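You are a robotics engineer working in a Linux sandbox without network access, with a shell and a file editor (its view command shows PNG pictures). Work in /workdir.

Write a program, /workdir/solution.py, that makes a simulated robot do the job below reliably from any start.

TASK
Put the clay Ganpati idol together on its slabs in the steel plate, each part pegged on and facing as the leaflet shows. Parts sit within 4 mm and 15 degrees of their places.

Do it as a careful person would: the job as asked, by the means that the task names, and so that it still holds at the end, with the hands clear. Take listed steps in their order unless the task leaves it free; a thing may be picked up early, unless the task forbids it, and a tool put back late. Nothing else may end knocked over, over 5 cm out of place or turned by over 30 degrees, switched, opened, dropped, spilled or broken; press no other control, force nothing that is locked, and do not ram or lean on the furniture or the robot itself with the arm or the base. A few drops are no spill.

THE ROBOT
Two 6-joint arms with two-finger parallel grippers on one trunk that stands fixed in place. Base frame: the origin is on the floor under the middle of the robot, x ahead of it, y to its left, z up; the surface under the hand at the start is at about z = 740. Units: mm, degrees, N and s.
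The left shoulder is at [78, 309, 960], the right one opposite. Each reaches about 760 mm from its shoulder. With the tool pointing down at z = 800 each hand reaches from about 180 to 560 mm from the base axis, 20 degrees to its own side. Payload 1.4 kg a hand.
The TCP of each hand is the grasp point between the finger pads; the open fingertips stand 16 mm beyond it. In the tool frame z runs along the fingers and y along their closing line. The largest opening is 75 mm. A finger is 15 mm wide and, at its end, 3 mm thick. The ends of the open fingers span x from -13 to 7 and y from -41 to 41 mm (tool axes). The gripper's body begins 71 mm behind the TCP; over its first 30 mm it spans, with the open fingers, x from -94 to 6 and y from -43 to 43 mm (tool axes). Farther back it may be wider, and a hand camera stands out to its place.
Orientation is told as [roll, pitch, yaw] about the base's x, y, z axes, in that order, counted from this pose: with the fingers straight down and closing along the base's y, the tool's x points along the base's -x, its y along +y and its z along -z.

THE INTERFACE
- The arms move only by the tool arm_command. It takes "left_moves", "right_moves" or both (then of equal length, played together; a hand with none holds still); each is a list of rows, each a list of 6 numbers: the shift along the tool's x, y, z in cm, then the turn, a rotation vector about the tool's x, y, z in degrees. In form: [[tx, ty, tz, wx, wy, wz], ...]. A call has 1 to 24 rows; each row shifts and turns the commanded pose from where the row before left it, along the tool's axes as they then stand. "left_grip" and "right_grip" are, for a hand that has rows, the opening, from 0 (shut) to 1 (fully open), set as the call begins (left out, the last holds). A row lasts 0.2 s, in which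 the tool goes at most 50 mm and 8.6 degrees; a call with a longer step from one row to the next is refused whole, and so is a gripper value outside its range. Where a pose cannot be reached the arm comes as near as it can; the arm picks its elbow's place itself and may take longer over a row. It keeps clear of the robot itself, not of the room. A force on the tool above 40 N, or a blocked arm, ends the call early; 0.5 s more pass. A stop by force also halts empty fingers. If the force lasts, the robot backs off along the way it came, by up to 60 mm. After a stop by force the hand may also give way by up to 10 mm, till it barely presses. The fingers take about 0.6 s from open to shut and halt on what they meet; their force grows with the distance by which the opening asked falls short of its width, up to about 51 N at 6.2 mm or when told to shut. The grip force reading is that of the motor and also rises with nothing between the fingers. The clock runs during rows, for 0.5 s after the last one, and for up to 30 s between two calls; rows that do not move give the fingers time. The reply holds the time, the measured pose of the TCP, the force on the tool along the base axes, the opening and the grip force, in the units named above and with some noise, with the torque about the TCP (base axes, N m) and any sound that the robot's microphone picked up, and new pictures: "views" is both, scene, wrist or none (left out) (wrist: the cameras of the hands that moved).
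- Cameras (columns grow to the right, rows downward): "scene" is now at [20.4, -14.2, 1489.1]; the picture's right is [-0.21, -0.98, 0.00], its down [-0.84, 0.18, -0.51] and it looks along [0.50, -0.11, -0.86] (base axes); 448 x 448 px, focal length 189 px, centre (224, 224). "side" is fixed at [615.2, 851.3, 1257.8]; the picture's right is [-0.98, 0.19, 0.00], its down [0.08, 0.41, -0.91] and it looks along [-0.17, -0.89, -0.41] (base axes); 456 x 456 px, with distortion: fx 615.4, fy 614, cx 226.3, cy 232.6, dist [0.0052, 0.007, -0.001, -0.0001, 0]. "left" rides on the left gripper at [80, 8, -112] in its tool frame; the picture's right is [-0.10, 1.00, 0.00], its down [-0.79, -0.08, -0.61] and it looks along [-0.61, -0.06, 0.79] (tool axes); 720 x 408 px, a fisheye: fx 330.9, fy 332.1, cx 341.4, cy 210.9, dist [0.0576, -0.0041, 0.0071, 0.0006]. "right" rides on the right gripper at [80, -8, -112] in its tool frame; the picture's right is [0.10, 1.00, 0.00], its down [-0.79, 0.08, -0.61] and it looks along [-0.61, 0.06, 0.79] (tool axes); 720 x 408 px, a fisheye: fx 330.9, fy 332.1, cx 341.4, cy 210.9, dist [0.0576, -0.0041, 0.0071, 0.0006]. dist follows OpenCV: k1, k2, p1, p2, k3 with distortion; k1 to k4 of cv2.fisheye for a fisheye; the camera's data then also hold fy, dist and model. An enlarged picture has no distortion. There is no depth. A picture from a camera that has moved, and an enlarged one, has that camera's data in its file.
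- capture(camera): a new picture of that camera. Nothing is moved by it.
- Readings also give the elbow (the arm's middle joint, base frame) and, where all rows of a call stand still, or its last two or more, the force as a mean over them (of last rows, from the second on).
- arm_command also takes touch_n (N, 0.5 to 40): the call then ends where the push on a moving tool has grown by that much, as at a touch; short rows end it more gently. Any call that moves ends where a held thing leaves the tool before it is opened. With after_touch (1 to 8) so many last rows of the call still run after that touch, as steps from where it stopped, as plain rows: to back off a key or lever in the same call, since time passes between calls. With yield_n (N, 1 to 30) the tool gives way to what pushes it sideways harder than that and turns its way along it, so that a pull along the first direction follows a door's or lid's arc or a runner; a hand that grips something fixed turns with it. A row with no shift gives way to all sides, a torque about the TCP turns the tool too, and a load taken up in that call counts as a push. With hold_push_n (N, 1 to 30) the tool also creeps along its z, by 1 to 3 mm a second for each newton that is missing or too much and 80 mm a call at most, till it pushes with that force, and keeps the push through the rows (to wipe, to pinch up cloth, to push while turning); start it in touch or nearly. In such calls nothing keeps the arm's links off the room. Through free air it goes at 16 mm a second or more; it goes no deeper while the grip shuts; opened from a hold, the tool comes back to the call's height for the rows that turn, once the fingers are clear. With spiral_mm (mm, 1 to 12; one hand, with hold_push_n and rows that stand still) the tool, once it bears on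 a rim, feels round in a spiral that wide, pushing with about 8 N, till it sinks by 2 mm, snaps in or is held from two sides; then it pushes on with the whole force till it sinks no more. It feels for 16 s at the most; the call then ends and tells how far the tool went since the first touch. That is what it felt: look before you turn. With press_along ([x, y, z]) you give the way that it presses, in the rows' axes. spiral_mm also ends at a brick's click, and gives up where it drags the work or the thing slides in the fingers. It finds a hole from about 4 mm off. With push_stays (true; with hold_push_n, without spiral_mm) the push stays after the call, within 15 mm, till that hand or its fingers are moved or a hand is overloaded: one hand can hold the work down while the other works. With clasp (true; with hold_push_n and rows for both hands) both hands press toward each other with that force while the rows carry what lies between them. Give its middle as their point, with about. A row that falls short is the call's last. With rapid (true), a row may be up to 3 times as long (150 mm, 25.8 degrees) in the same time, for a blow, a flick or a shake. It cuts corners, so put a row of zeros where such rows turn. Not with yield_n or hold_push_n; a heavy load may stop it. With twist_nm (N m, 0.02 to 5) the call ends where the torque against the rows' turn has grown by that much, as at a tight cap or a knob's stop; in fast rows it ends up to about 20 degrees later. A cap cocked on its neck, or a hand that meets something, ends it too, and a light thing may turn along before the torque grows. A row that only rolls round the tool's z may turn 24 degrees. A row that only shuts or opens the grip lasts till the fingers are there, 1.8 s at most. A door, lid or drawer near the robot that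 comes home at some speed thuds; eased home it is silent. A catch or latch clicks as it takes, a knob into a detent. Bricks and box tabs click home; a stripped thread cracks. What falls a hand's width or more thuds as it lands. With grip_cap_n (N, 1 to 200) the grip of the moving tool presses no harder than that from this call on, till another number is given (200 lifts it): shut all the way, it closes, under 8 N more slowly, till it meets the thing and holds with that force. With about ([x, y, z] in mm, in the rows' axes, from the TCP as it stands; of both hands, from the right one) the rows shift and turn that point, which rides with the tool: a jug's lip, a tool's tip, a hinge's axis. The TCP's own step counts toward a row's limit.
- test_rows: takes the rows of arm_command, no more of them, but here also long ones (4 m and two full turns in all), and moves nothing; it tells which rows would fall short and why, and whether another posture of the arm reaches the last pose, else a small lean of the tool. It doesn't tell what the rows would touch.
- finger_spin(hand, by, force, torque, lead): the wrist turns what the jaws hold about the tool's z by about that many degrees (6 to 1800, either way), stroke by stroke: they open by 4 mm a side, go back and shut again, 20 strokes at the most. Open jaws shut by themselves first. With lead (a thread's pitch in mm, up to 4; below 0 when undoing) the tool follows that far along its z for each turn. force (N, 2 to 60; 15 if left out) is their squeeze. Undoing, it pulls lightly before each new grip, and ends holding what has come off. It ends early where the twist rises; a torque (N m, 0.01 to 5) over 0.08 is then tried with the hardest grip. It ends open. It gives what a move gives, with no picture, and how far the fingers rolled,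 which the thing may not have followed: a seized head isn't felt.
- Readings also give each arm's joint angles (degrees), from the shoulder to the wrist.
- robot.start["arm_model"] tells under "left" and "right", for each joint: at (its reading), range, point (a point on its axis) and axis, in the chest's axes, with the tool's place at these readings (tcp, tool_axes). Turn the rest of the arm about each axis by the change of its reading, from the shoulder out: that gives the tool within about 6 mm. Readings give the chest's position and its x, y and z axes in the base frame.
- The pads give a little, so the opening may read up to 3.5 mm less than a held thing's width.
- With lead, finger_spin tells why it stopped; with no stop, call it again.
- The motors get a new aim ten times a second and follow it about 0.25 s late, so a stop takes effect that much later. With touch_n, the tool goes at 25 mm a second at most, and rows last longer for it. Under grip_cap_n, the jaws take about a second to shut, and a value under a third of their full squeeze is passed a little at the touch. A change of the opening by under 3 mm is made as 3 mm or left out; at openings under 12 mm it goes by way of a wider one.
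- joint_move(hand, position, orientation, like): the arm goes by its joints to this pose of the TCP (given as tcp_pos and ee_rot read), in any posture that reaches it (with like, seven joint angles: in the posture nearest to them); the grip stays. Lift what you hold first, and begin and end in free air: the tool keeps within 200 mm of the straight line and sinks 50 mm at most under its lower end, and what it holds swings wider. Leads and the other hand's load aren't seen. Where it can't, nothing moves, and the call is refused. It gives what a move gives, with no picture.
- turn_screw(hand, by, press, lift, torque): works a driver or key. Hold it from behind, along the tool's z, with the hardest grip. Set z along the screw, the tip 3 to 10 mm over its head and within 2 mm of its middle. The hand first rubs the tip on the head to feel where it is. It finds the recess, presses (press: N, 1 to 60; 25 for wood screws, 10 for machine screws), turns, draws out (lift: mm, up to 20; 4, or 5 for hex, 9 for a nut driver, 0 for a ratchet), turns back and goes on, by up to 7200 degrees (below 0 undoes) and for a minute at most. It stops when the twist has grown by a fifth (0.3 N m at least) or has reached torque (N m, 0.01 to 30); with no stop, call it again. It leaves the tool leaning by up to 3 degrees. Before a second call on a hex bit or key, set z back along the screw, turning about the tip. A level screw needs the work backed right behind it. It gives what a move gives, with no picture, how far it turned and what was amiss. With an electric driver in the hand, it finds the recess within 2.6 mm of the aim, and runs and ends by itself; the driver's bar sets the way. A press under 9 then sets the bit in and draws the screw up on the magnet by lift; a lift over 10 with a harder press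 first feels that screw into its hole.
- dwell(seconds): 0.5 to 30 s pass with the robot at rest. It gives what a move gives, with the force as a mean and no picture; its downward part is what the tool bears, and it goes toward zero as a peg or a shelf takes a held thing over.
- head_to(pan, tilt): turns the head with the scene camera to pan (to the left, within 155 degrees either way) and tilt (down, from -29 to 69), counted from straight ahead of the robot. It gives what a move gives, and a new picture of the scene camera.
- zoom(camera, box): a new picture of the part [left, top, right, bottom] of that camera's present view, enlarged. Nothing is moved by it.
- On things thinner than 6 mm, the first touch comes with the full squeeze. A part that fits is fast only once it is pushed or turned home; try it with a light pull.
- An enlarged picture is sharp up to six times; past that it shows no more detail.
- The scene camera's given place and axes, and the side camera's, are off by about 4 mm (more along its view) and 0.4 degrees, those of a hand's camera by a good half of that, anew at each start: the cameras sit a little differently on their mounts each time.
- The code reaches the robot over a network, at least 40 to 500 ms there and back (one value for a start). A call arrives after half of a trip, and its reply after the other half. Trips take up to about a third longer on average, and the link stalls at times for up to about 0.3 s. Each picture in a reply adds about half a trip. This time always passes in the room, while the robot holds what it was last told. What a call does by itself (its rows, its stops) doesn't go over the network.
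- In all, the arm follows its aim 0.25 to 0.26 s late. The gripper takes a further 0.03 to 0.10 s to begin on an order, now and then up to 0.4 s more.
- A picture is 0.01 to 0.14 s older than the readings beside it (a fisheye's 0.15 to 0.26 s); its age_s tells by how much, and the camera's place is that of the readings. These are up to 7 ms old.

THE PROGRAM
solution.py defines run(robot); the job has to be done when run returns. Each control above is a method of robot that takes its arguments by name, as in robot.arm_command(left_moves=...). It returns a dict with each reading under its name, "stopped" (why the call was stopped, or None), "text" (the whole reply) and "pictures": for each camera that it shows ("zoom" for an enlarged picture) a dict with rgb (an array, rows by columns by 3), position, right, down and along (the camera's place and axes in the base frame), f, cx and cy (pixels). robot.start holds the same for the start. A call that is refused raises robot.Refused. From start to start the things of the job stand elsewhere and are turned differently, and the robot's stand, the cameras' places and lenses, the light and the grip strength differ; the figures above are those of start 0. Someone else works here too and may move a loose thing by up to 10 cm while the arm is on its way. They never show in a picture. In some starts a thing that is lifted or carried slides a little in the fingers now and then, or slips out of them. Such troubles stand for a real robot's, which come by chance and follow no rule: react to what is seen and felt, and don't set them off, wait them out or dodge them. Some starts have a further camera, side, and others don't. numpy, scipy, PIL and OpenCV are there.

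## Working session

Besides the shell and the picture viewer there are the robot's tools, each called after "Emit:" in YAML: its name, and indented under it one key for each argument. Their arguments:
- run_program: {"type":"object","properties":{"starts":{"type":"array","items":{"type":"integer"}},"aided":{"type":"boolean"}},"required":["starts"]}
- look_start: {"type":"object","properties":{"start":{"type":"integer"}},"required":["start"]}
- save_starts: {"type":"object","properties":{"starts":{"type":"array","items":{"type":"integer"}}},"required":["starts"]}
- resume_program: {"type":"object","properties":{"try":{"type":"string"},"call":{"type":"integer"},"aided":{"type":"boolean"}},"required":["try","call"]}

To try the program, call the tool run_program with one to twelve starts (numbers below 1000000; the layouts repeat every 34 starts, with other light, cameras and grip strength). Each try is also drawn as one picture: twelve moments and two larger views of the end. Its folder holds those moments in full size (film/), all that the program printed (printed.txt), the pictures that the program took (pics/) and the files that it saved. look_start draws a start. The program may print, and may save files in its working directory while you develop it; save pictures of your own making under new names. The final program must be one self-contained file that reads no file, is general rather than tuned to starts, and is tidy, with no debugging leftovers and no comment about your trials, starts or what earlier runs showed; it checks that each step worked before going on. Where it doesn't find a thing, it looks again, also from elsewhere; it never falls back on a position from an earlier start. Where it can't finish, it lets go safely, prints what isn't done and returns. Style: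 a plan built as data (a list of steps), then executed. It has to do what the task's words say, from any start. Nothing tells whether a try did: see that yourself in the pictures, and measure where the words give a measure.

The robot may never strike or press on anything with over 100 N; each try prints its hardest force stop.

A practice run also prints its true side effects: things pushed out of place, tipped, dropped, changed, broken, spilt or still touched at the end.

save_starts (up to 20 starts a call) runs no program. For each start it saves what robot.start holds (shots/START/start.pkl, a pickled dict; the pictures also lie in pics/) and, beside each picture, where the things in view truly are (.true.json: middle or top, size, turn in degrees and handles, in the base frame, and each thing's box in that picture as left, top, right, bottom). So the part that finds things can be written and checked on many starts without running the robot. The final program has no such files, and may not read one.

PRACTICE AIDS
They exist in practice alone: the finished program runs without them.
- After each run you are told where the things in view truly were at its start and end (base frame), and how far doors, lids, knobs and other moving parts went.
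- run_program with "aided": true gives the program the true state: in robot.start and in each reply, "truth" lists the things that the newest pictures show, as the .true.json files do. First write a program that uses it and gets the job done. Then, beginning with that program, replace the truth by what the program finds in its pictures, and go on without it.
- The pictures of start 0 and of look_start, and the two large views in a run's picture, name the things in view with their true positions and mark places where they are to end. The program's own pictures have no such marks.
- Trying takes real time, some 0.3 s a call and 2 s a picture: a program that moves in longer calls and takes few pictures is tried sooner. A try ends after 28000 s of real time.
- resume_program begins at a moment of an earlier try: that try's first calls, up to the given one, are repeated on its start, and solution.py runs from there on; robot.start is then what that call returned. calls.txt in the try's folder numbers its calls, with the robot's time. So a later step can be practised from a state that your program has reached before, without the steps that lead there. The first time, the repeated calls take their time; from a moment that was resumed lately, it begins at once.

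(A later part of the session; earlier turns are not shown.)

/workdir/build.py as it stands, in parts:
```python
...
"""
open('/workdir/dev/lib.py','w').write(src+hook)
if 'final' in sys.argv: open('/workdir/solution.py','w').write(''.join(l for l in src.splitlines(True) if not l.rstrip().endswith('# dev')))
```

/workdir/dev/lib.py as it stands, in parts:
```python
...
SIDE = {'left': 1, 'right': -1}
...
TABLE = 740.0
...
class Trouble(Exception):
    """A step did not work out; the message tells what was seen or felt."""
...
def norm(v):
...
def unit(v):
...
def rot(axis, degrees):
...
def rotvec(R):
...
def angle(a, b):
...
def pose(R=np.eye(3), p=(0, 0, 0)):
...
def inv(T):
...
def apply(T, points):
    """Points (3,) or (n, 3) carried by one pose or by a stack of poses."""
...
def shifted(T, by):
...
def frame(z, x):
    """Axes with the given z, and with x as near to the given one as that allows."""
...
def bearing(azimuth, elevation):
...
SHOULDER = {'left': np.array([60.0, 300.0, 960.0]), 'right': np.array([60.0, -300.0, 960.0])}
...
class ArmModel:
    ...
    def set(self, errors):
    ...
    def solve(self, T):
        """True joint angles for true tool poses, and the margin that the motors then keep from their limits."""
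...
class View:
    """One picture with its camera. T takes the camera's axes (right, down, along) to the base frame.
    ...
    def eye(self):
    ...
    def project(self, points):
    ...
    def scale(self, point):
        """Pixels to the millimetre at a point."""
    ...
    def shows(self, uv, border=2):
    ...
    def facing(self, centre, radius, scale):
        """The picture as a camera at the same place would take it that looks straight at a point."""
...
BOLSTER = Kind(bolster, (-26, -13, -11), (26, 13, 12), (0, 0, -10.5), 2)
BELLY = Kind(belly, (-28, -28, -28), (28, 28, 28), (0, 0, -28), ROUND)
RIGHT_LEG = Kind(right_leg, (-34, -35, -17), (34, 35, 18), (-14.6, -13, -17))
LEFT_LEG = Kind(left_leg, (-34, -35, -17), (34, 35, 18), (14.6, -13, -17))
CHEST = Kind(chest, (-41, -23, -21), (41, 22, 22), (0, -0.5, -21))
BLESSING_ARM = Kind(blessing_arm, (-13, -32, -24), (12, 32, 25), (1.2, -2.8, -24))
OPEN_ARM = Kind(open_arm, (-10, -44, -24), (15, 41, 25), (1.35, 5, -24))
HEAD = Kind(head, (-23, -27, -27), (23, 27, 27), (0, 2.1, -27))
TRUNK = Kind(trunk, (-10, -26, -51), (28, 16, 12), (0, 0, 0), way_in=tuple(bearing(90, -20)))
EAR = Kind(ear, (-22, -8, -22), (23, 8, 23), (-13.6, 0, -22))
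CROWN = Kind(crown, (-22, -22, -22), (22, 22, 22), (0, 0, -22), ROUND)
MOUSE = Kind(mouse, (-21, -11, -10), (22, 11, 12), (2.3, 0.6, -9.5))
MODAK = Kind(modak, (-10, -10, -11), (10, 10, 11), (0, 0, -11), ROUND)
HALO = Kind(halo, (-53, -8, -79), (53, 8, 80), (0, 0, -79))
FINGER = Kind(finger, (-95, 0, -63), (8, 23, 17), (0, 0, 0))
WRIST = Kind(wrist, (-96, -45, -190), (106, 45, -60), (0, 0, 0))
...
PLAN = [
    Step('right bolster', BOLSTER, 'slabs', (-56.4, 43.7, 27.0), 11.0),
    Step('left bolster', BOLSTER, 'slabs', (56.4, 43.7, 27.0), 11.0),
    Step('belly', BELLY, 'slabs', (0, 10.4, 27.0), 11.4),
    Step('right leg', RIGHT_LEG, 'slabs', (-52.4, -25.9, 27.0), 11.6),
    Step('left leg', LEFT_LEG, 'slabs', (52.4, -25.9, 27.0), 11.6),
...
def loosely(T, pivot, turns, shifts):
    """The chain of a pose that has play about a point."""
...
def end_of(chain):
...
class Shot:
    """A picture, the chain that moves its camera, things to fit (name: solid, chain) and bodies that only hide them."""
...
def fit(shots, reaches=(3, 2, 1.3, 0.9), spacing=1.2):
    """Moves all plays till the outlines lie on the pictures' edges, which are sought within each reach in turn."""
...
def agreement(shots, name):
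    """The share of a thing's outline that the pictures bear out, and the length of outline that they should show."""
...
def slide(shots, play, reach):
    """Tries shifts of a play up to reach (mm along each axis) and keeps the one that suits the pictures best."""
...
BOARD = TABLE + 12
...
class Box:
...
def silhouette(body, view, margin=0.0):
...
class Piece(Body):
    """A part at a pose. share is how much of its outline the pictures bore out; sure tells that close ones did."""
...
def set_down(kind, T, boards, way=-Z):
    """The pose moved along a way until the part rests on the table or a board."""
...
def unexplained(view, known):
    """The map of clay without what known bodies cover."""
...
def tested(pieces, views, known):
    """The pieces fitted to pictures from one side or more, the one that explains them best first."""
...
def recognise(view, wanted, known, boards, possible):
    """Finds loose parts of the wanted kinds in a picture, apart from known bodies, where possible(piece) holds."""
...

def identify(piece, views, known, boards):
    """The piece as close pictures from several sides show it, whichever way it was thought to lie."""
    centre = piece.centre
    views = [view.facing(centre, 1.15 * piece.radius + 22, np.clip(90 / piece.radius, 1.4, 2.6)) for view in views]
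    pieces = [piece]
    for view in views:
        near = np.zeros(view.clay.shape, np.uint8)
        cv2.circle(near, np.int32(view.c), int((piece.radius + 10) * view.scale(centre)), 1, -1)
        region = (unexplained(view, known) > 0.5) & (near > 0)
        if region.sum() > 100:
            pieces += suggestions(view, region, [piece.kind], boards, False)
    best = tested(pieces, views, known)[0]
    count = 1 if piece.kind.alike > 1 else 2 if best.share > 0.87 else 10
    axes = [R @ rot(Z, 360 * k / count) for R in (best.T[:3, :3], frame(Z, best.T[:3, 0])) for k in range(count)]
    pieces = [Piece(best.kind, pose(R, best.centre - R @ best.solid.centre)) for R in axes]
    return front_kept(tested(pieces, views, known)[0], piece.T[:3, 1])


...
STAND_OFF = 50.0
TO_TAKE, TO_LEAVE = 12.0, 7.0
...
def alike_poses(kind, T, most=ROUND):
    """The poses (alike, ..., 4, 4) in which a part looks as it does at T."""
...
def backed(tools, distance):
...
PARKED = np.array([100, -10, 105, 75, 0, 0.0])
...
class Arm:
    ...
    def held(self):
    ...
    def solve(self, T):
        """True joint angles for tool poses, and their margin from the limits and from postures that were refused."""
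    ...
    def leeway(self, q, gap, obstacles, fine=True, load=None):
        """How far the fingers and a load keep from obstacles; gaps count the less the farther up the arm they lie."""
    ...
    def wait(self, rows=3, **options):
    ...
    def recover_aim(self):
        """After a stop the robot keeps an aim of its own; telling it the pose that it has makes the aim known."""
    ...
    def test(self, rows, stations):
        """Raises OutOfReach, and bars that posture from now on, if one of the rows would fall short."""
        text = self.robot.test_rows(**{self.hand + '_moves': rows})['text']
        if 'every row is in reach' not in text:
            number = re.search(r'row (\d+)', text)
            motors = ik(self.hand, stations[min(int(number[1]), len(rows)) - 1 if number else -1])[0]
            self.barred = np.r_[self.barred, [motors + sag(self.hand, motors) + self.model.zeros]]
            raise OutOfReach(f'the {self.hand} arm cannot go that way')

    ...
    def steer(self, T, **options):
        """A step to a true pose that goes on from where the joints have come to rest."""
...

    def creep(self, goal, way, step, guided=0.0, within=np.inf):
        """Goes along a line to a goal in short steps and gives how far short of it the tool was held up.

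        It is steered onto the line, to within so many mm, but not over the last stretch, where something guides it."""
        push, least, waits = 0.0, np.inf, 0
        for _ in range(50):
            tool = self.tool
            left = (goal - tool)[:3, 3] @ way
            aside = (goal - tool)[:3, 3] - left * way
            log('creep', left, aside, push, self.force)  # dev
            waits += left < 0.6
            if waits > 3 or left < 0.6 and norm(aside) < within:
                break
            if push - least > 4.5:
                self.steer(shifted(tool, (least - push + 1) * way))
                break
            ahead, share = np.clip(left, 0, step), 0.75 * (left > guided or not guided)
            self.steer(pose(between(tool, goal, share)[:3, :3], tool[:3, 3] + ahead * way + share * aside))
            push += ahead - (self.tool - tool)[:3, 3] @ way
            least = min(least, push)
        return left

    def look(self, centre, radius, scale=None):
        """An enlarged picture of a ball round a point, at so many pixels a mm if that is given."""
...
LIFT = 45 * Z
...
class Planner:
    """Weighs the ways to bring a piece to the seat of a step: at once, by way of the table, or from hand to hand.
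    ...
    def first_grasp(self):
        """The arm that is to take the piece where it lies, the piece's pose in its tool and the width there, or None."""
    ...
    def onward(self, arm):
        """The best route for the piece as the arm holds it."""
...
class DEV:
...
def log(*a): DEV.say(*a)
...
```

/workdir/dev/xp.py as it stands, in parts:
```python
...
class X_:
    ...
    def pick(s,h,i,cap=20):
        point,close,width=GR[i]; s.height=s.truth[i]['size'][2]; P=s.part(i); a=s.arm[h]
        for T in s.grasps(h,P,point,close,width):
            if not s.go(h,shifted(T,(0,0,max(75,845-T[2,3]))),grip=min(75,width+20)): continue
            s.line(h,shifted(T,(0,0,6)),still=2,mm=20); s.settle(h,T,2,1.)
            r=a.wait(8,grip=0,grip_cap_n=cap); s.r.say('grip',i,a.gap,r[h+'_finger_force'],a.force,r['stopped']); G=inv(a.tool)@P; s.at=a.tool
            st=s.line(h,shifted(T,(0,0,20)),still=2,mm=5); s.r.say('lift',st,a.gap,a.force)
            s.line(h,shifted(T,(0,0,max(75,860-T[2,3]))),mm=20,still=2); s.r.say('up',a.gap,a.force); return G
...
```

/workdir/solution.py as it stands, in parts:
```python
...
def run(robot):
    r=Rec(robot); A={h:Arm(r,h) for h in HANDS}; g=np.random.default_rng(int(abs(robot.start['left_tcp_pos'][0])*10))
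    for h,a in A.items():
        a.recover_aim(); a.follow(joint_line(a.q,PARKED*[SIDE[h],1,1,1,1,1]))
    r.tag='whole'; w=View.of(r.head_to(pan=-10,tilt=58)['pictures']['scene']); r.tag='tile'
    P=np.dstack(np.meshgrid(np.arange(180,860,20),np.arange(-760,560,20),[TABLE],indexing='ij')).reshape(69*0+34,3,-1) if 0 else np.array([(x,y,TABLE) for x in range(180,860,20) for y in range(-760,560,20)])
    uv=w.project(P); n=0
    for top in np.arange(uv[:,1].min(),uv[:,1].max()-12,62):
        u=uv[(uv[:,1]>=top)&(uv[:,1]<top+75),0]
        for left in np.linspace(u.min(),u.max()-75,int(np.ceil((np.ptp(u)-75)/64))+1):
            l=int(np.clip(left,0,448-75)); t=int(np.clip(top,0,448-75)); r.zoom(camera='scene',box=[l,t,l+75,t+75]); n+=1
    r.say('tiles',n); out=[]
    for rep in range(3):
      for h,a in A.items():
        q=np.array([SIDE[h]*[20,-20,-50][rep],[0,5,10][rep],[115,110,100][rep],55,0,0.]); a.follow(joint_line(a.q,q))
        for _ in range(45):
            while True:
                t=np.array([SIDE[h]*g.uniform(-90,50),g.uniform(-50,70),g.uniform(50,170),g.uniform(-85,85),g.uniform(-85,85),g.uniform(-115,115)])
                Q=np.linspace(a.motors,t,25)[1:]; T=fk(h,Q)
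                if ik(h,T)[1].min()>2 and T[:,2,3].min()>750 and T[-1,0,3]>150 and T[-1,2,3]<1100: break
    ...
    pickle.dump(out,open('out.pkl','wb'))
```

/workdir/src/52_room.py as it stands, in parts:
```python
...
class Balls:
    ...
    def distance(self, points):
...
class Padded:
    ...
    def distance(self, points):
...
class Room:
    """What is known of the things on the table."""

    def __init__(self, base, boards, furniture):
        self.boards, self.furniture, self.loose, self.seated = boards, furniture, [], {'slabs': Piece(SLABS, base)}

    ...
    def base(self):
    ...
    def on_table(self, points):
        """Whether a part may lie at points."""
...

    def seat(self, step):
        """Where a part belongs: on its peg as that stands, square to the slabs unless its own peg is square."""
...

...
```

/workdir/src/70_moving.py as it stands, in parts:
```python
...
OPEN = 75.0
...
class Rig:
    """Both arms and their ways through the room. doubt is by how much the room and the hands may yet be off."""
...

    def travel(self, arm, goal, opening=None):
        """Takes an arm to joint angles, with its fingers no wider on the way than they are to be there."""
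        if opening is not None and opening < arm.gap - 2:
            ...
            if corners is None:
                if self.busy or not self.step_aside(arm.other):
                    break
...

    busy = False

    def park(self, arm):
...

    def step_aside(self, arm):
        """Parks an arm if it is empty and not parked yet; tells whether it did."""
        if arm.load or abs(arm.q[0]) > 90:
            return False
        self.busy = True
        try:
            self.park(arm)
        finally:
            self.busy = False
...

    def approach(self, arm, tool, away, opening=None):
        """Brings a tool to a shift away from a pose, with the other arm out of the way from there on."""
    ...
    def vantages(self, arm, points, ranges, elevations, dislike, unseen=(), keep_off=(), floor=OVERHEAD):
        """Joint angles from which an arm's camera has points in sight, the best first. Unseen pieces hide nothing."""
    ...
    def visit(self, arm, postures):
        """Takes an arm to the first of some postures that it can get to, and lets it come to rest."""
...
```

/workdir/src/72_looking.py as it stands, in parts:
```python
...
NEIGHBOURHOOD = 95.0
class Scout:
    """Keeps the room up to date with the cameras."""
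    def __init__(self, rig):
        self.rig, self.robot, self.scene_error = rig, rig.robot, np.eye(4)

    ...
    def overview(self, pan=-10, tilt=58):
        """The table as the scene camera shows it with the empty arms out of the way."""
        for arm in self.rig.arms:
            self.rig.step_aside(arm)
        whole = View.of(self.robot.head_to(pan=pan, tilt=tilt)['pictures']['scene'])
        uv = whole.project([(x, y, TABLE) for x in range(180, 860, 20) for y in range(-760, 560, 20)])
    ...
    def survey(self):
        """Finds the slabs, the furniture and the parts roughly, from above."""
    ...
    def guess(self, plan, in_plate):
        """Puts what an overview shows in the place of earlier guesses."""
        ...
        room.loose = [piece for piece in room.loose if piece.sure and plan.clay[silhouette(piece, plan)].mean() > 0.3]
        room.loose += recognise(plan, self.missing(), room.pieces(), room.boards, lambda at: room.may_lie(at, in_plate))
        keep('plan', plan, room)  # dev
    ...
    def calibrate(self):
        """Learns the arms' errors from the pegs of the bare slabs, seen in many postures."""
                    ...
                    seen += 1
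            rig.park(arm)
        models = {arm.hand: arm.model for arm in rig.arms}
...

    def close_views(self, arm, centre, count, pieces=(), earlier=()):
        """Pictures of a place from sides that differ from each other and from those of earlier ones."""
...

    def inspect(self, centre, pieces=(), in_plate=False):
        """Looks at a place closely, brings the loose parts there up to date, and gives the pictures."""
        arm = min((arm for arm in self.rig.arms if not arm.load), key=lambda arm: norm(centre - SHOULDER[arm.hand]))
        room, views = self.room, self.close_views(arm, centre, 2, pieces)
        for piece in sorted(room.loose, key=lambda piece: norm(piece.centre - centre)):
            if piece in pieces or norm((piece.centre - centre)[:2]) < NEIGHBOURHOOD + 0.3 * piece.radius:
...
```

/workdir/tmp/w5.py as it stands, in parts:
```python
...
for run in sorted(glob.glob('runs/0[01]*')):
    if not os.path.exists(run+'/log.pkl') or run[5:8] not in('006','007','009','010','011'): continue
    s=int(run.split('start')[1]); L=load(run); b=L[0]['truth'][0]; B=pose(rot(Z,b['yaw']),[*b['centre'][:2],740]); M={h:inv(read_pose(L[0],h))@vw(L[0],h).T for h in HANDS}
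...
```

```bash
cd /workdir && python - <<'E'
def sub(f,a,b,n=1):
    s=open(f).read(); assert a in s,(f,a); open(f,'w').write(s.replace(a,b,n))
f='src/70_moving.py'
sub(f,'''    def travel(self, arm, goal, opening=None):
        """Takes an arm to joint angles, with its fingers no wider on the way than they are to be there."""''','''    def travel(self, arm, goal, opening=None, right_of_way=True):
        """Takes an arm to joint angles, with its fingers no wider on the way than they are to be there."""''')
sub(f,"if self.busy or not self.step_aside(arm.other):","if not (right_of_way and self.step_aside(arm.other)):")
s=open(f).read(); a=s.index('    busy = False\n'); b=s.index('    def approach(')
open(f,'w').write(s[:a]+'''    def step_aside(self, arm):
        """Parks an arm if it is empty and not parked yet; tells whether it did."""
        if arm.load or abs(arm.q[0]) > 90:
            return False
        self.travel(arm, PARKED * [SIDE[arm.hand], 1, 1, 1, 1, 1], right_of_way=False)
        return True

'''+s[b:])
f='src/72_looking.py'
sub(f,"rig.park(arm)","rig.step_aside(arm)")
sub(f,"room.boards, lambda at: room.may_lie(at, in_plate))","room.levels,\n                                lambda at: room.on_table(at) and (in_plate or norm((at - room.base[:3, 3])[:2]) > 150))")
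s=open(f).read(); a=s.index('    def inspect(')
open(f,'w').write(s[:a]+'''    def inspect(self, centre, pieces=()):
        """Looks at a place closely and brings the loose parts there up to date; gives those, and the pictures."""
        def near(at, radius=0.0):
            return (norm((at - centre)[:2]) < NEIGHBOURHOOD + 0.3 * radius and room.on_table(at)
                    and all(view.shows(view.project(at), 0.5 * radius * view.scale(at)) for view in views))

        arm = min((arm for arm in self.rig.arms if not arm.load), key=lambda arm: norm(centre - SHOULDER[arm.hand]))
        room, views = self.room, self.close_views(arm, centre, 2, pieces)
        expected = [piece for piece in room.loose if piece in pieces or near(piece.centre, piece.radius)]
        found = [piece for piece in sorted(expected, key=lambda piece: -piece.share) if self.confirm(piece, views)]
        unseated = [step.kind for step in PLAN if step.name not in room.seated]
        for view in views:
            for piece in recognise(view.facing(centre, 135, 1.6), unseated, room.pieces(), room.levels, near):
                expected.append(piece)
                room.loose.append(piece)
                if self.confirm(piece, views):
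                    found.append(piece)
                    alike = [other for other in room.loose if other.sure and other.kind is piece.kind]
                    for other in alike if len(alike) > unseated.count(piece.kind) else []:
                        other.sure = other in found
        for piece in expected:
            if piece not in found and min(unexplained(view, room.pieces())[silhouette(piece, view, 1)].mean()
                                          for view in close_ups(piece, views)) > 0.3:
                room.loose.append(piece)
        self.inspected.append(centre)
        return found, views

    def confirm(self, piece, views):
        """Makes sure of a loose piece from close pictures, or strikes it off."""
        known = self.room.pieces(piece)
        seen = tested([piece], close_ups(piece, views), known)[0] if piece.sure else piece
        if not piece.sure or seen.share < piece.share - 0.12:
            seen = identify(piece, views, known, self.room.levels)
        log('seen', piece.kind.shape.__name__, piece.sure, round(seen.share, 2), seen.centre - piece.centre)  # dev
        keep('confirm', seen, views, known)  # dev
        piece.sure = seen.share > 0.62
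        if piece.sure:
            piece.T, piece.share = seen.T, seen.share
        else:
            self.room.loose.remove(piece)
        return piece.sure

    def find(self, kind, seat):
        """The loose part of a kind that lies nearest to a seat, as close pictures have just shown it, and those."""
        looked = []
        for search in (list, self.look_over, self.unseen_places):
            places = search()
            while True:
                likely = sorted((piece for piece in self.room.loose if piece.kind is kind
                                 and all(norm(piece.centre - centre) > 25 for centre in looked)),
                                key=lambda piece: norm(piece.centre - seat) - 300 * piece.sure)[:1]
                if not likely and not places:
                    break
                centre = likely[0].centre if likely else places.pop(0)
                looked += [centre] * len(likely)
                try:
                    found, views = self.inspect(centre, likely)
                except OutOfReach:
                    continue
                for piece in found:
                    if piece.kind is kind and (piece in likely or norm(piece.centre - centre) < 25):
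                        return piece, views
        raise Trouble('it is nowhere to be seen')

    def look_over(self):
        """Renews the guesses from a new overview; gives their places."""
        self.guess(self.overview(), True)
        return [piece.centre for piece in sorted(self.room.loose, key=lambda piece: piece.share) if not piece.sure]

    def unseen_places(self):
        """Places all over the table: first those on the boards that no close picture has covered."""
        room = self.room
        places = np.array([(room.base[0, 3] + ahead, y, BOARD) for ahead in range(-190, 280, 115) for y in range(-690, 500, 115)])
        places = places[room.on_table(places)]
        ranks = np.min([np.maximum(board.distance(places), 0) for board in room.levels], 0)
        ranks += 300 * (norm(places - room.base[:3, 3]) < 150) + 300 * (cdist(places, [*self.inspected, Z]).min(1) < 50)
        return list(places[np.argsort(ranks)])
''')
sub(f,"self.rig, self.robot, self.scene_error = rig, rig.robot, np.eye(4)","self.rig, self.robot, self.scene_error, self.inspected = rig, rig.robot, np.eye(4), []")
f='src/49_recognise.py'
sub(f,'''def identify(piece''','''def close_ups(piece, views):
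    return [view.facing(piece.centre, 1.15 * piece.radius + 22, np.clip(90 / piece.radius, 1.4, 2.6)) for view in views]


def identify(piece''')
sub(f,'''    centre = piece.centre
    views = [view.facing(centre, 1.15 * piece.radius + 22, np.clip(90 / piece.radius, 1.4, 2.6)) for view in views]
    pieces = [piece]
''','''    centre, views, pieces = piece.centre, close_ups(piece, views), [piece]
''')
E
cat > src/74_handling.py <<'E'
# ======================================================================== taking, leaving and passing parts

GRIP = 20


class Handler:
    """Takes parts and lets them go."""

    def __init__(self, rig, scout):
        self.rig, self.scout = rig, scout

    @property
    def room(self):
        return self.rig.room

    def sight(self, arm, piece, views, reach):
        """Fits a piece anew to a picture from where the arm stands; the earlier views tell how deep it lies in that."""
        arm.wait()
        views = close_ups(piece, [*views, arm.look(piece.centre, 1.15 * piece.radius + 22)])
        drift = loosely(np.eye(4), piece.centre, 0.5, reach / 2.5)
        chain = (*drift, *loosely(piece.T, piece.centre, 2, 1))
        shots = [Shot(view, () if view is views[-1] else (*drift, *loosely(view.T, piece.centre, 0, 0.7)),
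                      {piece: (piece.solid, chain)}, self.room.pieces(piece)) for view in views]
        slide(shots[-1:], drift[1], reach)
        fit(shots)
        share = agreement(shots[-1:], piece)[0]
        log('sighted', round(share, 2), (end_of(chain) - piece.T)[:3, 3], rotvec((end_of(chain) @ inv(piece.T))[:3, :3]))  # dev
        keep('sight', shots)  # dev
        if share < 0.45:
            raise Trouble('it is not where it was seen')
        piece.T = end_of(chain)
        return [shot.view for shot in shots]

    def grasp(self, arm, piece, grasp, width, views):
        """Shuts the fingers on a piece, so that it lies at grasp in the tool's axes."""
        self.rig.approach(arm, piece.T @ inv(grasp), -STAND_OFF * (piece.T @ inv(grasp))[:3, 2], width + TO_TAKE)
        start = arm.tool
        try:
            for back, step, reach in ((18, 11, 7), (0, 5, 3)):
                views = self.sight(arm, piece, views, reach)
                goal = piece.T @ inv(grasp)
                if arm.creep(backed(goal, back), goal[:3, 2], step, within=1.0 + back / 10) > 3.5:
                    raise Trouble('the fingers met something on their way')
            arm.wait(3, grip=0, grip_cap_n=GRIP)
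            arm.wait(2)
            log('gripped', round(width, 1), arm.gap, arm.reply[arm.hand + '_finger_force'], (arm.tool - goal)[:3, 3])  # dev
            if not max(width - 9, 1.5) < arm.gap < width + 6:
                arm.wait(1, grip=width + TO_TAKE)
                raise Trouble('the fingers did not close on it as they should')
        except Trouble:
            self.withdraw(arm, -arm.tool[:3, 2], (arm.tool - start)[:3, 3] @ arm.tool[:3, 2])
            raise
        arm.load = Piece(piece.kind, inv(arm.tool) @ piece.T)
        arm.load.T[1, 3] = grasp[1, 3]

    def withdraw(self, arm, way, distance, careful=14):
        """Moves the tool straight off, gently at first."""
        arm.recover_aim()
        tool = arm.tool
        arm.creep(shifted(tool, min(careful, distance) * way), way, 4, slack=2.5)
        if distance > careful:
            arm.steer(shifted(tool, distance * way))

    def pick(self, arm, piece, grasp, width, views):
        if views[-1].hand != arm.hand:
            views = self.sight_from_afar(arm, piece, views)
        self.grasp(arm, piece, grasp, width, views)
        self.room.loose.remove(piece)
        self.withdraw(arm, Z, LIFT[2], 8)
        self.see_load(arm)

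    def sight_from_afar(self, arm, piece, views):
        """Brings a piece that the other arm's camera has seen into this arm's reckoning."""
        self.scout.take_vantage(arm, piece.centre, [piece], views)
        return self.sight(arm, piece, views, 12)

    def see_load(self, arm):
        """Finds how the load lies between the fingers."""
        arm.wait()
        load, tool, fits = arm.load, arm.tool, []
        view = close_ups(arm.held, [arm.look(arm.held.centre, 1.15 * load.radius + 22)])[0]
        for swing in (0, 14, -14, 30, -30, 50, -50):
            chain = (tool, *loosely(pose(rot(Y, swing)) @ load.T, (0, 0, 4), (4, 9, 4), (3, 1, 3)))
            shots = [Shot(view, (), {load: (load.solid, chain)})]
            slide(shots, chain[2], (7, 0, 7))
            fit(shots, (4, 3, 2, 1.3, 0.9))
            fits.append((agreement(shots, load)[0] - abs(swing) / 400, end_of(chain), shots))
            if fits[-1][0] > 0.85:
                break
        share, T, shots = max(fits, key=lambda entry: entry[0])
        log('load', len(fits), round(share, 2), (inv(tool) @ T - load.T)[:3, 3], rotvec((inv(tool) @ T @ inv(load.T))[:3, :3]), arm.gap)  # dev
        keep('load', shots)  # dev
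        if arm.gap < 1.5:
            raise Trouble('it has slipped out of the fingers')
        if share > 0.4:
            load.T, load.share = inv(tool) @ T, share

    def let_go(self, arm):
        """Opens the fingers as wide as suits what stands round them, and backs them off; gives the piece as left."""
        piece, openings = arm.held, np.clip(arm.gap + 1.5 + np.array([TO_LEAVE, 10, 14, 19]), 12.5, OPEN)
        q = arm.solve(backed(arm.tool, np.array([0, 6, 14, 24, 36])))[0]
        obstacles = [piece, *self.room.obstacles(), *arm.other.obstacles()[1:4]]
        gaps = [np.minimum(arm.leeway(q, opening, obstacles), 5).sum() for opening in openings]
        arm.load = None
        arm.wait(2, grip=openings[np.argmax(gaps)])
        self.withdraw(arm, -arm.tool[:3, 2], STAND_OFF)
        return piece

    def put_down(self, arm, tool):
        rest = tool @ arm.load.T
        self.rig.approach(arm, tool, LIFT)
        self.see_load(arm)
        tool = rest @ inv(arm.load.T)
        arm.steer(shifted(tool, 14 * Z))
        left = arm.creep(shifted(tool, -4 * Z), -Z, 2.5, guided=7)
        log('put down', left - 4)  # dev
        if left > 14:
            self.withdraw(arm, Z, LIFT[2] - left)
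            raise Trouble('something lies where it was to rest')
        piece = self.let_go(arm)
        piece.T, piece.share, piece.sure = set_down(piece.kind, piece.T, self.room.levels), 0.9, True
        self.room.loose.append(piece)

    def hand_over(self, giver, tool, grasp, width):
        taker = giver.other
        self.rig.step_aside(taker)
        self.rig.travel(giver, giver.solve(tool)[0])
        self.see_load(giver)
        piece = giver.held
        views = self.sight_from_afar(taker, piece, [giver.look(piece.centre, 1.15 * piece.radius + 22)])
        self.grasp(taker, piece, grasp, width, views)
        self.let_go(giver)
        self.see_load(taker)
E
cat > src/75_seating.py <<'E'
# ======================================================================== putting a part on its peg

SEARCH = [(0, 0), (0, 0), (1.7, 0), (-1.7, 0), (0, 1.7), (0, -1.7)]


class Seating:
    """Puts the part that an arm holds on the peg of a step, while the other arm's camera watches."""

    def __init__(self, handler, step, arm, tool):
        self.handler, self.rig, self.room, self.step, self.arm = handler, handler.rig, handler.room, step, arm
        seats = alike_poses(step.kind, self.room.seat(step))
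        self.turn = inv(seats[0]) @ min(seats, key=lambda seat: norm((seat - tool @ arm.load.T)[:3, 0]))

    @property
    def seat(self):
        return self.room.seat(self.step) @ self.turn

    @property
    def foot(self):
        return apply(self.seat, self.step.kind.hole)

    @property
    def out(self):
        return -self.seat[:3, :3] @ self.step.kind.way_in

    def tool(self, height=0.0):
        """The tool's pose with the part at a height over its seat."""
        return shifted(self.seat @ inv(self.arm.load.T), height * self.out)

    def misfit(self, T):
        """How far the part's hole lies over its peg's foot and beside the peg, when the part is at a pose."""
        off = apply(T, self.step.kind.hole) - self.foot
        return off @ self.out, norm(np.cross(off, self.out))

    def carry_out(self):
        arm, length = self.arm, self.step.length
        self.rig.approach(arm, self.tool(), (length + 25) * self.out)
        self.post_watcher()
        self.observe(8)
        arm.steer(self.tool(length + 25))
        try:
            for offset in SEARCH:
                if self.lower(frame(self.out, X) @ [*offset, 0]):
                    break
            else:
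                raise Trouble('it does not go onto its peg')
        except Trouble:
            self.handler.withdraw(arm, self.out, length + 25 - self.misfit(arm.held.T)[0])
            raise
        self.room.seated[self.step.name] = piece = self.handler.let_go(arm)
        piece.sure = True
        self.observe(3)
        return piece

    def post_watcher(self):
        """Brings the other camera to where it sees the peg from the side, and across the first one's line of sight."""
        arm, out = self.arm, self.out
        own_way = unit((self.tool() @ arm.model.mount)[:3, 3] - self.foot)
        ring = 7 * bearing(np.arange(0, 360, 120), 0) @ frame(out, X).T
        points = np.concatenate([self.foot + height * out + ring for height in (5, self.step.length + 5)])
        holder = [*arm.obstacles(self.tool())[:4], *arm.obstacles(backed(self.tool(), STAND_OFF))[:4]]
        self.rig.visit(arm.other, self.rig.vantages(
            arm.other, points, (190, 380), (6, 60), lambda ways, _: 4 * (ways @ own_way) ** 2 + 5 * (ways @ out) ** 2,
            keep_off=holder, floor=TABLE + 45))

    def observe(self, reach):
        """Fits the idol and the part to a picture from each hand, in the reckoning of the arm that brings the part."""
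        arm, room, step = self.arm, self.room, self.step
        arm.wait()
        part = arm.held if arm.load else room.seated[step.name]
        centre = (self.foot + part.centre) / 2
        radius = max(norm(part.centre - centre) + part.radius + 8, 72)
        idol = loosely(np.eye(4), self.foot, (0.4, 0.4, 0.7), reach / 3)
        things = {}
        for name, piece in room.seated.items():
            play = ((0, 0) if name == 'slabs' else ((2, 2, 6), 1.2) if name == step.name else ((0.8, 0.8, 2), 0.4))
            things[name] = piece.solid, (*idol, *loosely(piece.T, apply(piece.T, piece.kind.hole), *play))
        if arm.load:
            things[step.name] = part.solid, (arm.tool, *loosely(arm.load.T, (0, 0, 4), (2, 4, 2), (2, 1, 2)))
        own, other = (hand.look(centre, radius, 2.6 if radius < 90 else 2) for hand in (arm, arm.other))
        camera = loosely(other.T, centre, 0.4, reach / 2)
        shots = [Shot(own, (), things, room.loose), Shot(other, camera, things, room.loose)]
        if reach > 4:
            slide(shots[:1], idol[1], reach / 2)
            slide(shots[1:], camera[1], reach)
        fit(shots, (3, 2.5, 2, 1.3, 0.9, 0.9))
        share = agreement(shots, step.name)[0]
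        log('observed', round(share, 2), round(agreement(shots, step.on)[0], 2), 'idol', idol[1].x, 'cam', camera[1].x[3:],  # dev
            'part', things[step.name][1][-2].x)  # dev
        keep('observe', shots)  # dev
        for name, piece in room.seated.items():
            piece.T = end_of(things[name][1])
        if arm.load:
            arm.load.T = inv(things[step.name][1][0]) @ end_of(things[step.name][1])
        log('misfit', np.array(self.misfit(end_of(things[step.name][1]))),  # dev
            rotvec((end_of(things[step.name][1]) @ inv(self.seat))[:3, :3]))  # dev
        return share

    def lower(self, offset):
        """One try to slide the part onto its peg; tells whether it went home."""
        arm, length = self.arm, self.step.length
        height = self.misfit(arm.held.T)[0]
        way = self.out * np.sign(length + 6 - height)
        arm.creep(self.tool(length + 6), way, 7 if height > length + 6 else 3, within=1.5)
        self.observe(3)
        arm.creep(shifted(self.tool(length + 2.5), offset), -self.out, 1.5, within=0.6)
        left = arm.creep(shifted(self.tool(-1.5), offset), -self.out, 1.8, guided=length - 1.5) - 1.5
        log('lowered', left)  # dev
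        self.observe(3)
        height, beside = self.misfit(arm.held.T)
        return height < 3.5 and beside < 2.5
E
cat > src/76_job.py <<'E'
# ======================================================================== the job

class Job:
    """Works through the plan."""

    def __init__(self, robot):
        self.rig = Rig(robot)
        self.scout = Scout(self.rig)
        self.handler = Handler(self.rig, self.scout)

    @property
    def room(self):
        return self.rig.room

    @property
    def holder(self):
        return next((arm for arm in self.rig.arms if arm.load), None)

    def prepare(self):
        self.scout.survey()
        self.scout.calibrate()

    def carry_out(self, step):
        """Brings a part of the step's kind to its seat, and begins anew from what is seen when a move fails."""
        for _ in range(12):
            keep('state', self, step)  # dev
            try:
                if not self.holder:
                    self.fetch(step)
                self.move_on(step)
            except Trouble as trouble:
                print(f'{step.name}: {trouble}')
                log('TROUBLE', step.name, trouble)  # dev
                self.recover()
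            if step.name in self.room.seated:
                return
        raise Trouble(f'the {step.name} could not be seated')

    def fetch(self, step):
        piece, views = self.scout.find(step.kind, self.room.seat(step)[:3, 3])
        planner = Planner(self.rig.arms, self.room, step, piece)
        choice = planner.first_grasp()
        if not choice:
            raise Trouble('there is no way to take it')
        arm, grasp, width = choice
        log('PICK', step.name, arm.hand, round(width), round(angle((piece.T @ inv(grasp))[:3, 2], -Z)))  # dev
        self.handler.pick(arm, piece, grasp, width, views)
        self.planner = planner

    def move_on(self, step):
        arm = self.holder
        route = self.planner.onward(arm)
        if not route:
            raise Trouble('there is no way on with it')
        if route.action == 'seat':
            Seating(self.handler, step, arm, route.tool).carry_out()
            self.room.level()
        elif route.action == 'rest':
            self.handler.put_down(arm, route.tool)
        else:
            self.handler.hand_over(arm, route.tool, route.onward, route.width)

    def recover(self):
        for arm in self.rig.arms:
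            arm.recover_aim()
            arm.wait(1)
            if arm.load and arm.gap < 1.5:
                self.room.loose.append(Piece(arm.load.kind, set_down(arm.load.kind, arm.held.T, self.room.levels)))
                arm.load = None


def run(robot):
    job = Job(robot)
    try:
        job.prepare()
        for step in PLAN:
            job.carry_out(step)
    except Trouble as trouble:
        print(trouble)
E
python - <<'E'
def sub(f,a,b,n=1):
    s=open(f).read(); assert a in s,(f,a); open(f,'w').write(s.replace(a,b,n))
f='/workdir/src/72_looking.py'
s=open(f).read(); a=s.index('    def close_views('); b=s.index('    def inspect(')
open(f,'w').write(s[:a]+'''    def take_vantage(self, arm, centre, pieces, earlier):
        """Brings a camera to see a place or the pieces there from another side than earlier pictures did."""
        def dislike(ways, _):
            return 8 * np.maximum(ways @ sides.T - 0.4, 0).max(1, initial=0) + 3 * (ways[:, 2] - 0.75) ** 2

        sides = np.reshape([unit(view.eye - centre) for view in earlier], (-1, 3))
        points = centre + 15 * np.r_[bearing(np.arange(0, 360, 90), 0), [Z]]
        if norm((arm.other.tool[:3, 3] - centre)[:2]) < 260:
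            self.rig.step_aside(arm.other)
        self.rig.visit(arm, self.rig.vantages(arm, points, (220, 340), (20, 85), dislike, pieces))

'''+s[b:])
sub(f,"        room, views = self.room, self.close_views(arm, centre, 2, pieces)\n","""        room, views = self.room, []
        for _ in range(2):
            self.take_vantage(arm, centre, pieces, views)
            views.append(arm.look(centre, 135))
""")
f='/workdir/src/52_room.py'
sub(f,'''    def seat(self, step):''','''    def level(self):
        """Sets the idol back onto the table; an arm's reckoning has it a little off."""
        by = pose(frame(Z, self.base[:3, 0]), (*self.base[:2, 3], TABLE)) @ inv(self.base)
        for piece in self.seated.values():
            piece.T = by @ piece.T

    def seat(self, step):''')
f='/workdir/src/60_arm.py'
sub(f,"def creep(self, goal, way, step, guided=0.0, within=np.inf):","def creep(self, goal, way, step, guided=0.0, within=np.inf, slack=0.6):")
sub(f,"""            waits += left < 0.6
            if waits > 3 or left < 0.6 and norm(aside) < within:""","""            waits += left < slack
            if waits > 3 or left < slack and norm(aside) < within:""")
sub(f,"log('creep', left, aside, push, self.force)  # dev","keep('creep', left, aside, push, self.force)  # dev")
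E
cat > dev/devrun.py <<'E'
"""Development wrapper: logs calls, keeps pictures of the fits, saves and restores the job's state."""
import sys,os,pickle,time,traceback; sys.path.insert(0,'/workdir/dev')
import numpy as np, cv2
np.set_printoptions(precision=1,suppress=True,linewidth=220)
def kname(L,solid):
    for n in 'SLABS BOLSTER BELLY RIGHT_LEG LEFT_LEG CHEST BLESSING_ARM OPEN_ARM HEAD TRUNK EAR CROWN MOUSE MODAK HALO FINGER WRIST'.split():
        if getattr(L,n).__dict__.get('solid') is solid: return n
def pv(L,v): return dict(jpg=cv2.imencode('.jpg',v.rgb,[cv2.IMWRITE_JPEG_QUALITY,96,cv2.IMWRITE_JPEG_SAMPLING_FACTOR,cv2.IMWRITE_JPEG_SAMPLING_FACTOR_444])[1],T=v.T,f=v.f,c=v.c,hand=v.hand,hidden=[(kname(L,b.solid),b.T) for b in v.hidden_by])
def pp(L,p): return p and (kname(L,p.solid),p.T,p.share,p.sure)
def up(L,t):
    if t is None: return None
    p=L.Piece(getattr(L,t[0]),t[1],t[2]); p.sure=t[3]; return p
def dump(L,job):
    r=job.room
    return dict(boards=[(b.T,b.half) for b in r.boards],furniture=[(b.T,b.half) for b in r.furniture],loose=[pp(L,p) for p in r.loose],seated={n:pp(L,p) for n,p in r.seated.items()},
        arms=[dict(errors=a.model.errors,mount=a.model.nominal_mount,lens=a.lens,aim=a.aim,known=a.aim_known,load=pp(L,a.load),barred=a.barred,motors=a.motors,gap=a.gap) if 0 else
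              dict(errors=a.model.errors,mount=a.model.nominal_mount,lens=(a.lens.f,a.lens.c,a.lens.fisheye),aim=a.aim,known=a.aim_known,load=pp(L,a.load),barred=a.barred,motors=a.motors,gap=a.gap) for a in job.rig.arms],
        scene_error=job.scout.scene_error,inspected=list(job.scout.inspected))
def restore(L,job,d):
    r=L.Room(np.eye(4),[L.Box(*b) for b in d['boards']],[L.Box(*b) for b in d['furniture']]); r.loose=[up(L,t) for t in d['loose']]; r.seated={n:up(L,t) for n,t in d['seated'].items()}; job.rig.room=r
    for a,s in zip(job.rig.arms,d['arms']):
        a.model.nominal_mount=s['mount']; a.model.set(s['errors']); a.lens=L.View(np.zeros((408,720,3),np.uint8),np.eye(4),*s['lens']); a.aim,a.aim_known,a.load,a.barred,a.motors,a.gap=s['aim'],s['known'],up(L,s['load']),s['barred'],s['motors'],s['gap']
    job.scout.scene_error,job.scout.inspected=d['scene_error'],d['inspected']
class Rec:
    def __init__(s,robot,L):
        s.r=robot; s.L=L; s.start=robot.start; s.Refused=robot.Refused; s.n=0; s.last=robot.start; s.f=open('log.pkl','ab'); s.rec('start',{},robot.start); L.DEV.say=s.say; L.DEV.keep=s.keep
    def put(s,e): pickle.dump(e,s.f); s.f.flush()
    def rec(s,name,args,r):
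        e={k:v for k,v in r.items() if k!='pictures' and (k!='text' or r.get('stopped') or name=='test_rows' or 'sound' in v or 'reach' in v)}; e.update(_name=name,_args=args,_n=s.n,pictures={k:{**p,'rgb':None} for k,p in r.get('pictures',{}).items()}); s.put(e)
    def say(s,*a):
        with open('say.txt','a') as f: print(s.n,'t%.0f'%s.last.get('t',0),*(round(float(x),2) if isinstance(x,float) else x for x in a),file=f)
    def keep(s,what,*a):
        L=s.L; e=dict(_name=what,_n=s.n,t=s.last.get('t'))
        if what=='creep': e.update(v=a)
        elif what=='state': e.update(state=dump(L,a[0]),step=a[1].name); s.say('STATE',a[1].name,'cpu %.0f'%time.process_time())
        elif what=='plan': e.update(view=pv(L,a[0]),loose=[pp(L,p) for p in a[1].loose])
        elif what=='confirm': e.update(shots=[dict(view=pv(L,v),things={'p':pp(L,a[0])[:2]},blockers=[(kname(L,b.solid),b.T) for b in a[2]],matches={}) for v in L.close_ups(a[0],a[1])],share=a[0].share)
        else: e.update(shots=[dict(view=pv(L,sh.view),T0=sh.picture.T,things={(n if isinstance(n,str) else 'p'):(kname(L,so),L.end_of(ch)) for n,(so,ch) in sh.things.items()},
             blockers=[(kname(L,b.solid),b.T) for b in sh.blockers if b not in sh.picture.hidden_by],matches={(n if isinstance(n,str) else 'p'):m for n,m in sh.matches.items()}) for sh in a[0]])
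        s.put(e)
    def __getattr__(s,name):
        def f(**a):
            try: r=getattr(s.r,name)(**a)
            except s.Refused as e: s.say('REFUSED',name,str(e)[:200]); raise
            s.n+=1
            if 't' in r and 'left_tcp_pos' in r: s.last=r
            if r.get('stopped'): s.say('STOPPED',r['stopped'][:160])
            s.rec(name,a,r); return r
        return f
def main(robot,L,steps=99,state=None):
    r=Rec(robot,L)
    try:
        if state:
            folder,n=state; E=[]
            with open(folder+'/log.pkl','rb') as f:
                while not (E and E[-1]['_name']=='state' and E[-1]['_n']>=n): E.append(pickle.load(f))
            r.start={**robot.start,'pictures':pickle.load(open('/workdir/shots/0/start.pkl','rb'))['pictures']}
            L.Job.prepare=lambda job:restore(L,job,E[-1]['state'])
        del L.PLAN[99:]
        go=L.Job.carry_out; done=[]
        def limited(job,step):
            if step.name in job.room.seated: return
            if len(done)>=steps or os.path.exists('/workdir/STOP'): raise SystemExit
            done.append(step); go(job,step)
        L.Job.carry_out=limited
        L.run(r)
    except SystemExit: pass
    except Exception: r.say(traceback.format_exc()); print(traceback.format_exc()[-600:])
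    r.say('END cpu %.0f'%time.process_time())
E
cat > mk.py <<'E'
"""python mk.py [steps] [folder call]: builds a development solution.py with a frozen copy of the library."""
import sys,os,shutil,time
os.system('python /workdir/build.py'); name='lib_%d'%(time.time()%1e6); os.makedirs('/workdir/dev/frozen',exist_ok=True); shutil.copy('/workdir/dev/lib.py',f'/workdir/dev/frozen/{name}.py')
steps=int(sys.argv[1]) if len(sys.argv)>1 else 99; state=('/workdir/'+sys.argv[2],int(sys.argv[3])) if len(sys.argv)>3 else None
open('/workdir/solution.py','w').write(f"import sys; sys.path[:0]=['/workdir/dev','/workdir/dev/frozen']\nimport {name} as L, devrun\ndef run(robot): devrun.main(robot,L,{steps},{state})\n")
E
python mk.py 3 && python -c "
import sys; sys.path.insert(0,'dev'); import lib; print('ok')"; python -m pyflakes dev/lib.py 2>&1 | head
```

```text
ok
python3.13: No module named pyflakes
```

Emit:
run_program:
  starts: [5,9]

```text
start 5: the program ran to its end; ended at 556 s after 481 calls; force stops 0; side effects: none; picture: runs/015_start5/film.png
truly, at the start (base frame, mm): idol base middle [427.0, -147.0, 760.0], turned -88.0 degrees; belly ball middle [428.0, 90.0, 780.0], turned -90.0 degrees; chest piece middle [459.0, -457.0, 773.0], turned 90.0 degrees; right leg middle [298.0, 97.0, 769.0], turned 148.0 degrees; blessing arm middle [347.0, 341.0, 764.0], turned -73.0 degrees; bolster middle [479.0, 305.0, 757.0], turned 96.0 degrees; ear middle [223.0, 214.0, 750.0], turned -137.0 degrees; left leg middle [281.0, -399.0, 769.0], turned -21.0 degrees; open-handed arm middle [302.0, -481.0, 776.0], turned -90.0 degrees; bolster middle [302.0, -529.0, 763.0], turned -21.0 degrees; ear middle [351.0, -538.0, 773.0], turned -95.0 degrees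; elephant head middle [559.0, 152.0, 778.0], turned -78.0 degrees; trunk middle [551.0, 252.0, 763.0], turned 74.0 degrees; crown middle [523.0, -360.0, 774.0], turned -90.0 degrees; little modak middle [252.0, -516.0, 763.0], turned -99.0 degrees; little mouse middle [375.0, 195.0, 761.0], turned -158.0 degrees
truly, at the end (base frame, mm): idol base middle [427.0, -147.0, 760.0], turned -88.0 degrees; belly ball middle [440.0, -147.0, 795.0], turned -123.0 degrees; chest piece middle [459.0, -457.0, 773.0], turned 90.0 degrees; right leg middle [298.0, 97.0, 769.0], turned 148.0 degrees; blessing arm middle [347.0, 341.0, 764.0], turned -73.0 degrees; bolster middle [471.0, -90.0, 778.0], turned -88.0 degrees; ear middle [223.0, 214.0, 750.0], turned -137.0 degrees; left leg middle [281.0, -399.0, 769.0], turned -21.0 degrees; open-handed arm middle [302.0, -481.0, 776.0], turned -90.0 degrees; bolster middle [475.0, -202.0, 778.0], turned 92.0 degrees; ear middle [351.0, -538.0, 773.0], turned -95.0 degrees; elephant head middle [559.0, 152.0, 778.0], turned -78.0 degrees; trunk middle [551.0, 252.0, 763.0], turned 74.0 degrees; crown middle [523.0, -360.0, 774.0], turned -90.0 degrees; little modak middle [252.0, -516.0, 763.0], turned -99.0 degrees; little mouse middle [375.0, 195.0, 761.0], turned -158.0 degrees

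start 9: the program ran to its end; ended at 652 s after 487 calls; force stops 0; side effects: none; picture: runs/015_start9/film.png
truly, at the start (base frame, mm): idol base middle [433.0, -140.0, 760.0], turned -90.0 degrees; belly ball middle [428.0, 90.0, 780.0], turned -90.0 degrees; chest piece middle [412.0, -381.0, 773.0], turned 6.0 degrees; right leg middle [290.0, 125.0, 769.0], turned -77.0 degrees; blessing arm middle [284.0, 232.0, 776.0], turned -67.0 degrees; bolster middle [400.0, 332.0, 751.0], turned 57.0 degrees; ear middle [268.0, 366.0, 745.0], turned 46.0 degrees; left leg middle [311.0, -376.0, 769.0], turned -95.0 degrees; open-handed arm middle [307.0, -471.0, 776.0], turned -89.0 degrees; bolster middle [406.0, -486.0, 763.0], turned -5.0 degrees; ear middle [483.0, -519.0, 773.0], turned -109.0 degrees; elephant head middle [539.0, 141.0, 778.0], turned 104.0 degrees; trunk middle [631.0, 272.0, 756.0], turned 132.0 degrees; crown middle [527.0, -346.0, 774.0], turned -89.0 degrees; little modak middle [331.0, -556.0, 763.0], turned 106.0 degrees; little mouse middle [411.0, 270.0, 761.0], turned 57.0 degrees
truly, at the end (base frame, mm): idol base middle [433.0, -140.0, 760.0], turned -90.0 degrees; belly ball middle [445.0, -140.0, 795.0], turned -105.0 degrees; chest piece middle [412.0, -381.0, 773.0], turned 6.0 degrees; right leg middle [290.0, 125.0, 769.0], turned -77.0 degrees; blessing arm middle [284.0, 232.0, 776.0], turned -67.0 degrees; bolster middle [478.0, -196.0, 778.0], turned -90.0 degrees; ear middle [268.0, 366.0, 745.0], turned 46.0 degrees; left leg middle [311.0, -376.0, 769.0], turned -95.0 degrees; open-handed arm middle [307.0, -471.0, 776.0], turned -89.0 degrees; bolster middle [478.0, -84.0, 778.0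], turned 90.0 degrees; ear middle [483.0, -519.0, 773.0], turned -109.0 degrees; elephant head middle [539.0, 141.0, 778.0], turned 104.0 degrees; trunk middle [631.0, 272.0, 756.0], turned 132.0 degrees; crown middle [527.0, -346.0, 774.0], turned -89.0 degrees; little modak middle [331.0, -556.0, 763.0], turned 106.0 degrees; little mouse middle [411.0, 270.0, 761.0], turned 57.0 degrees
```

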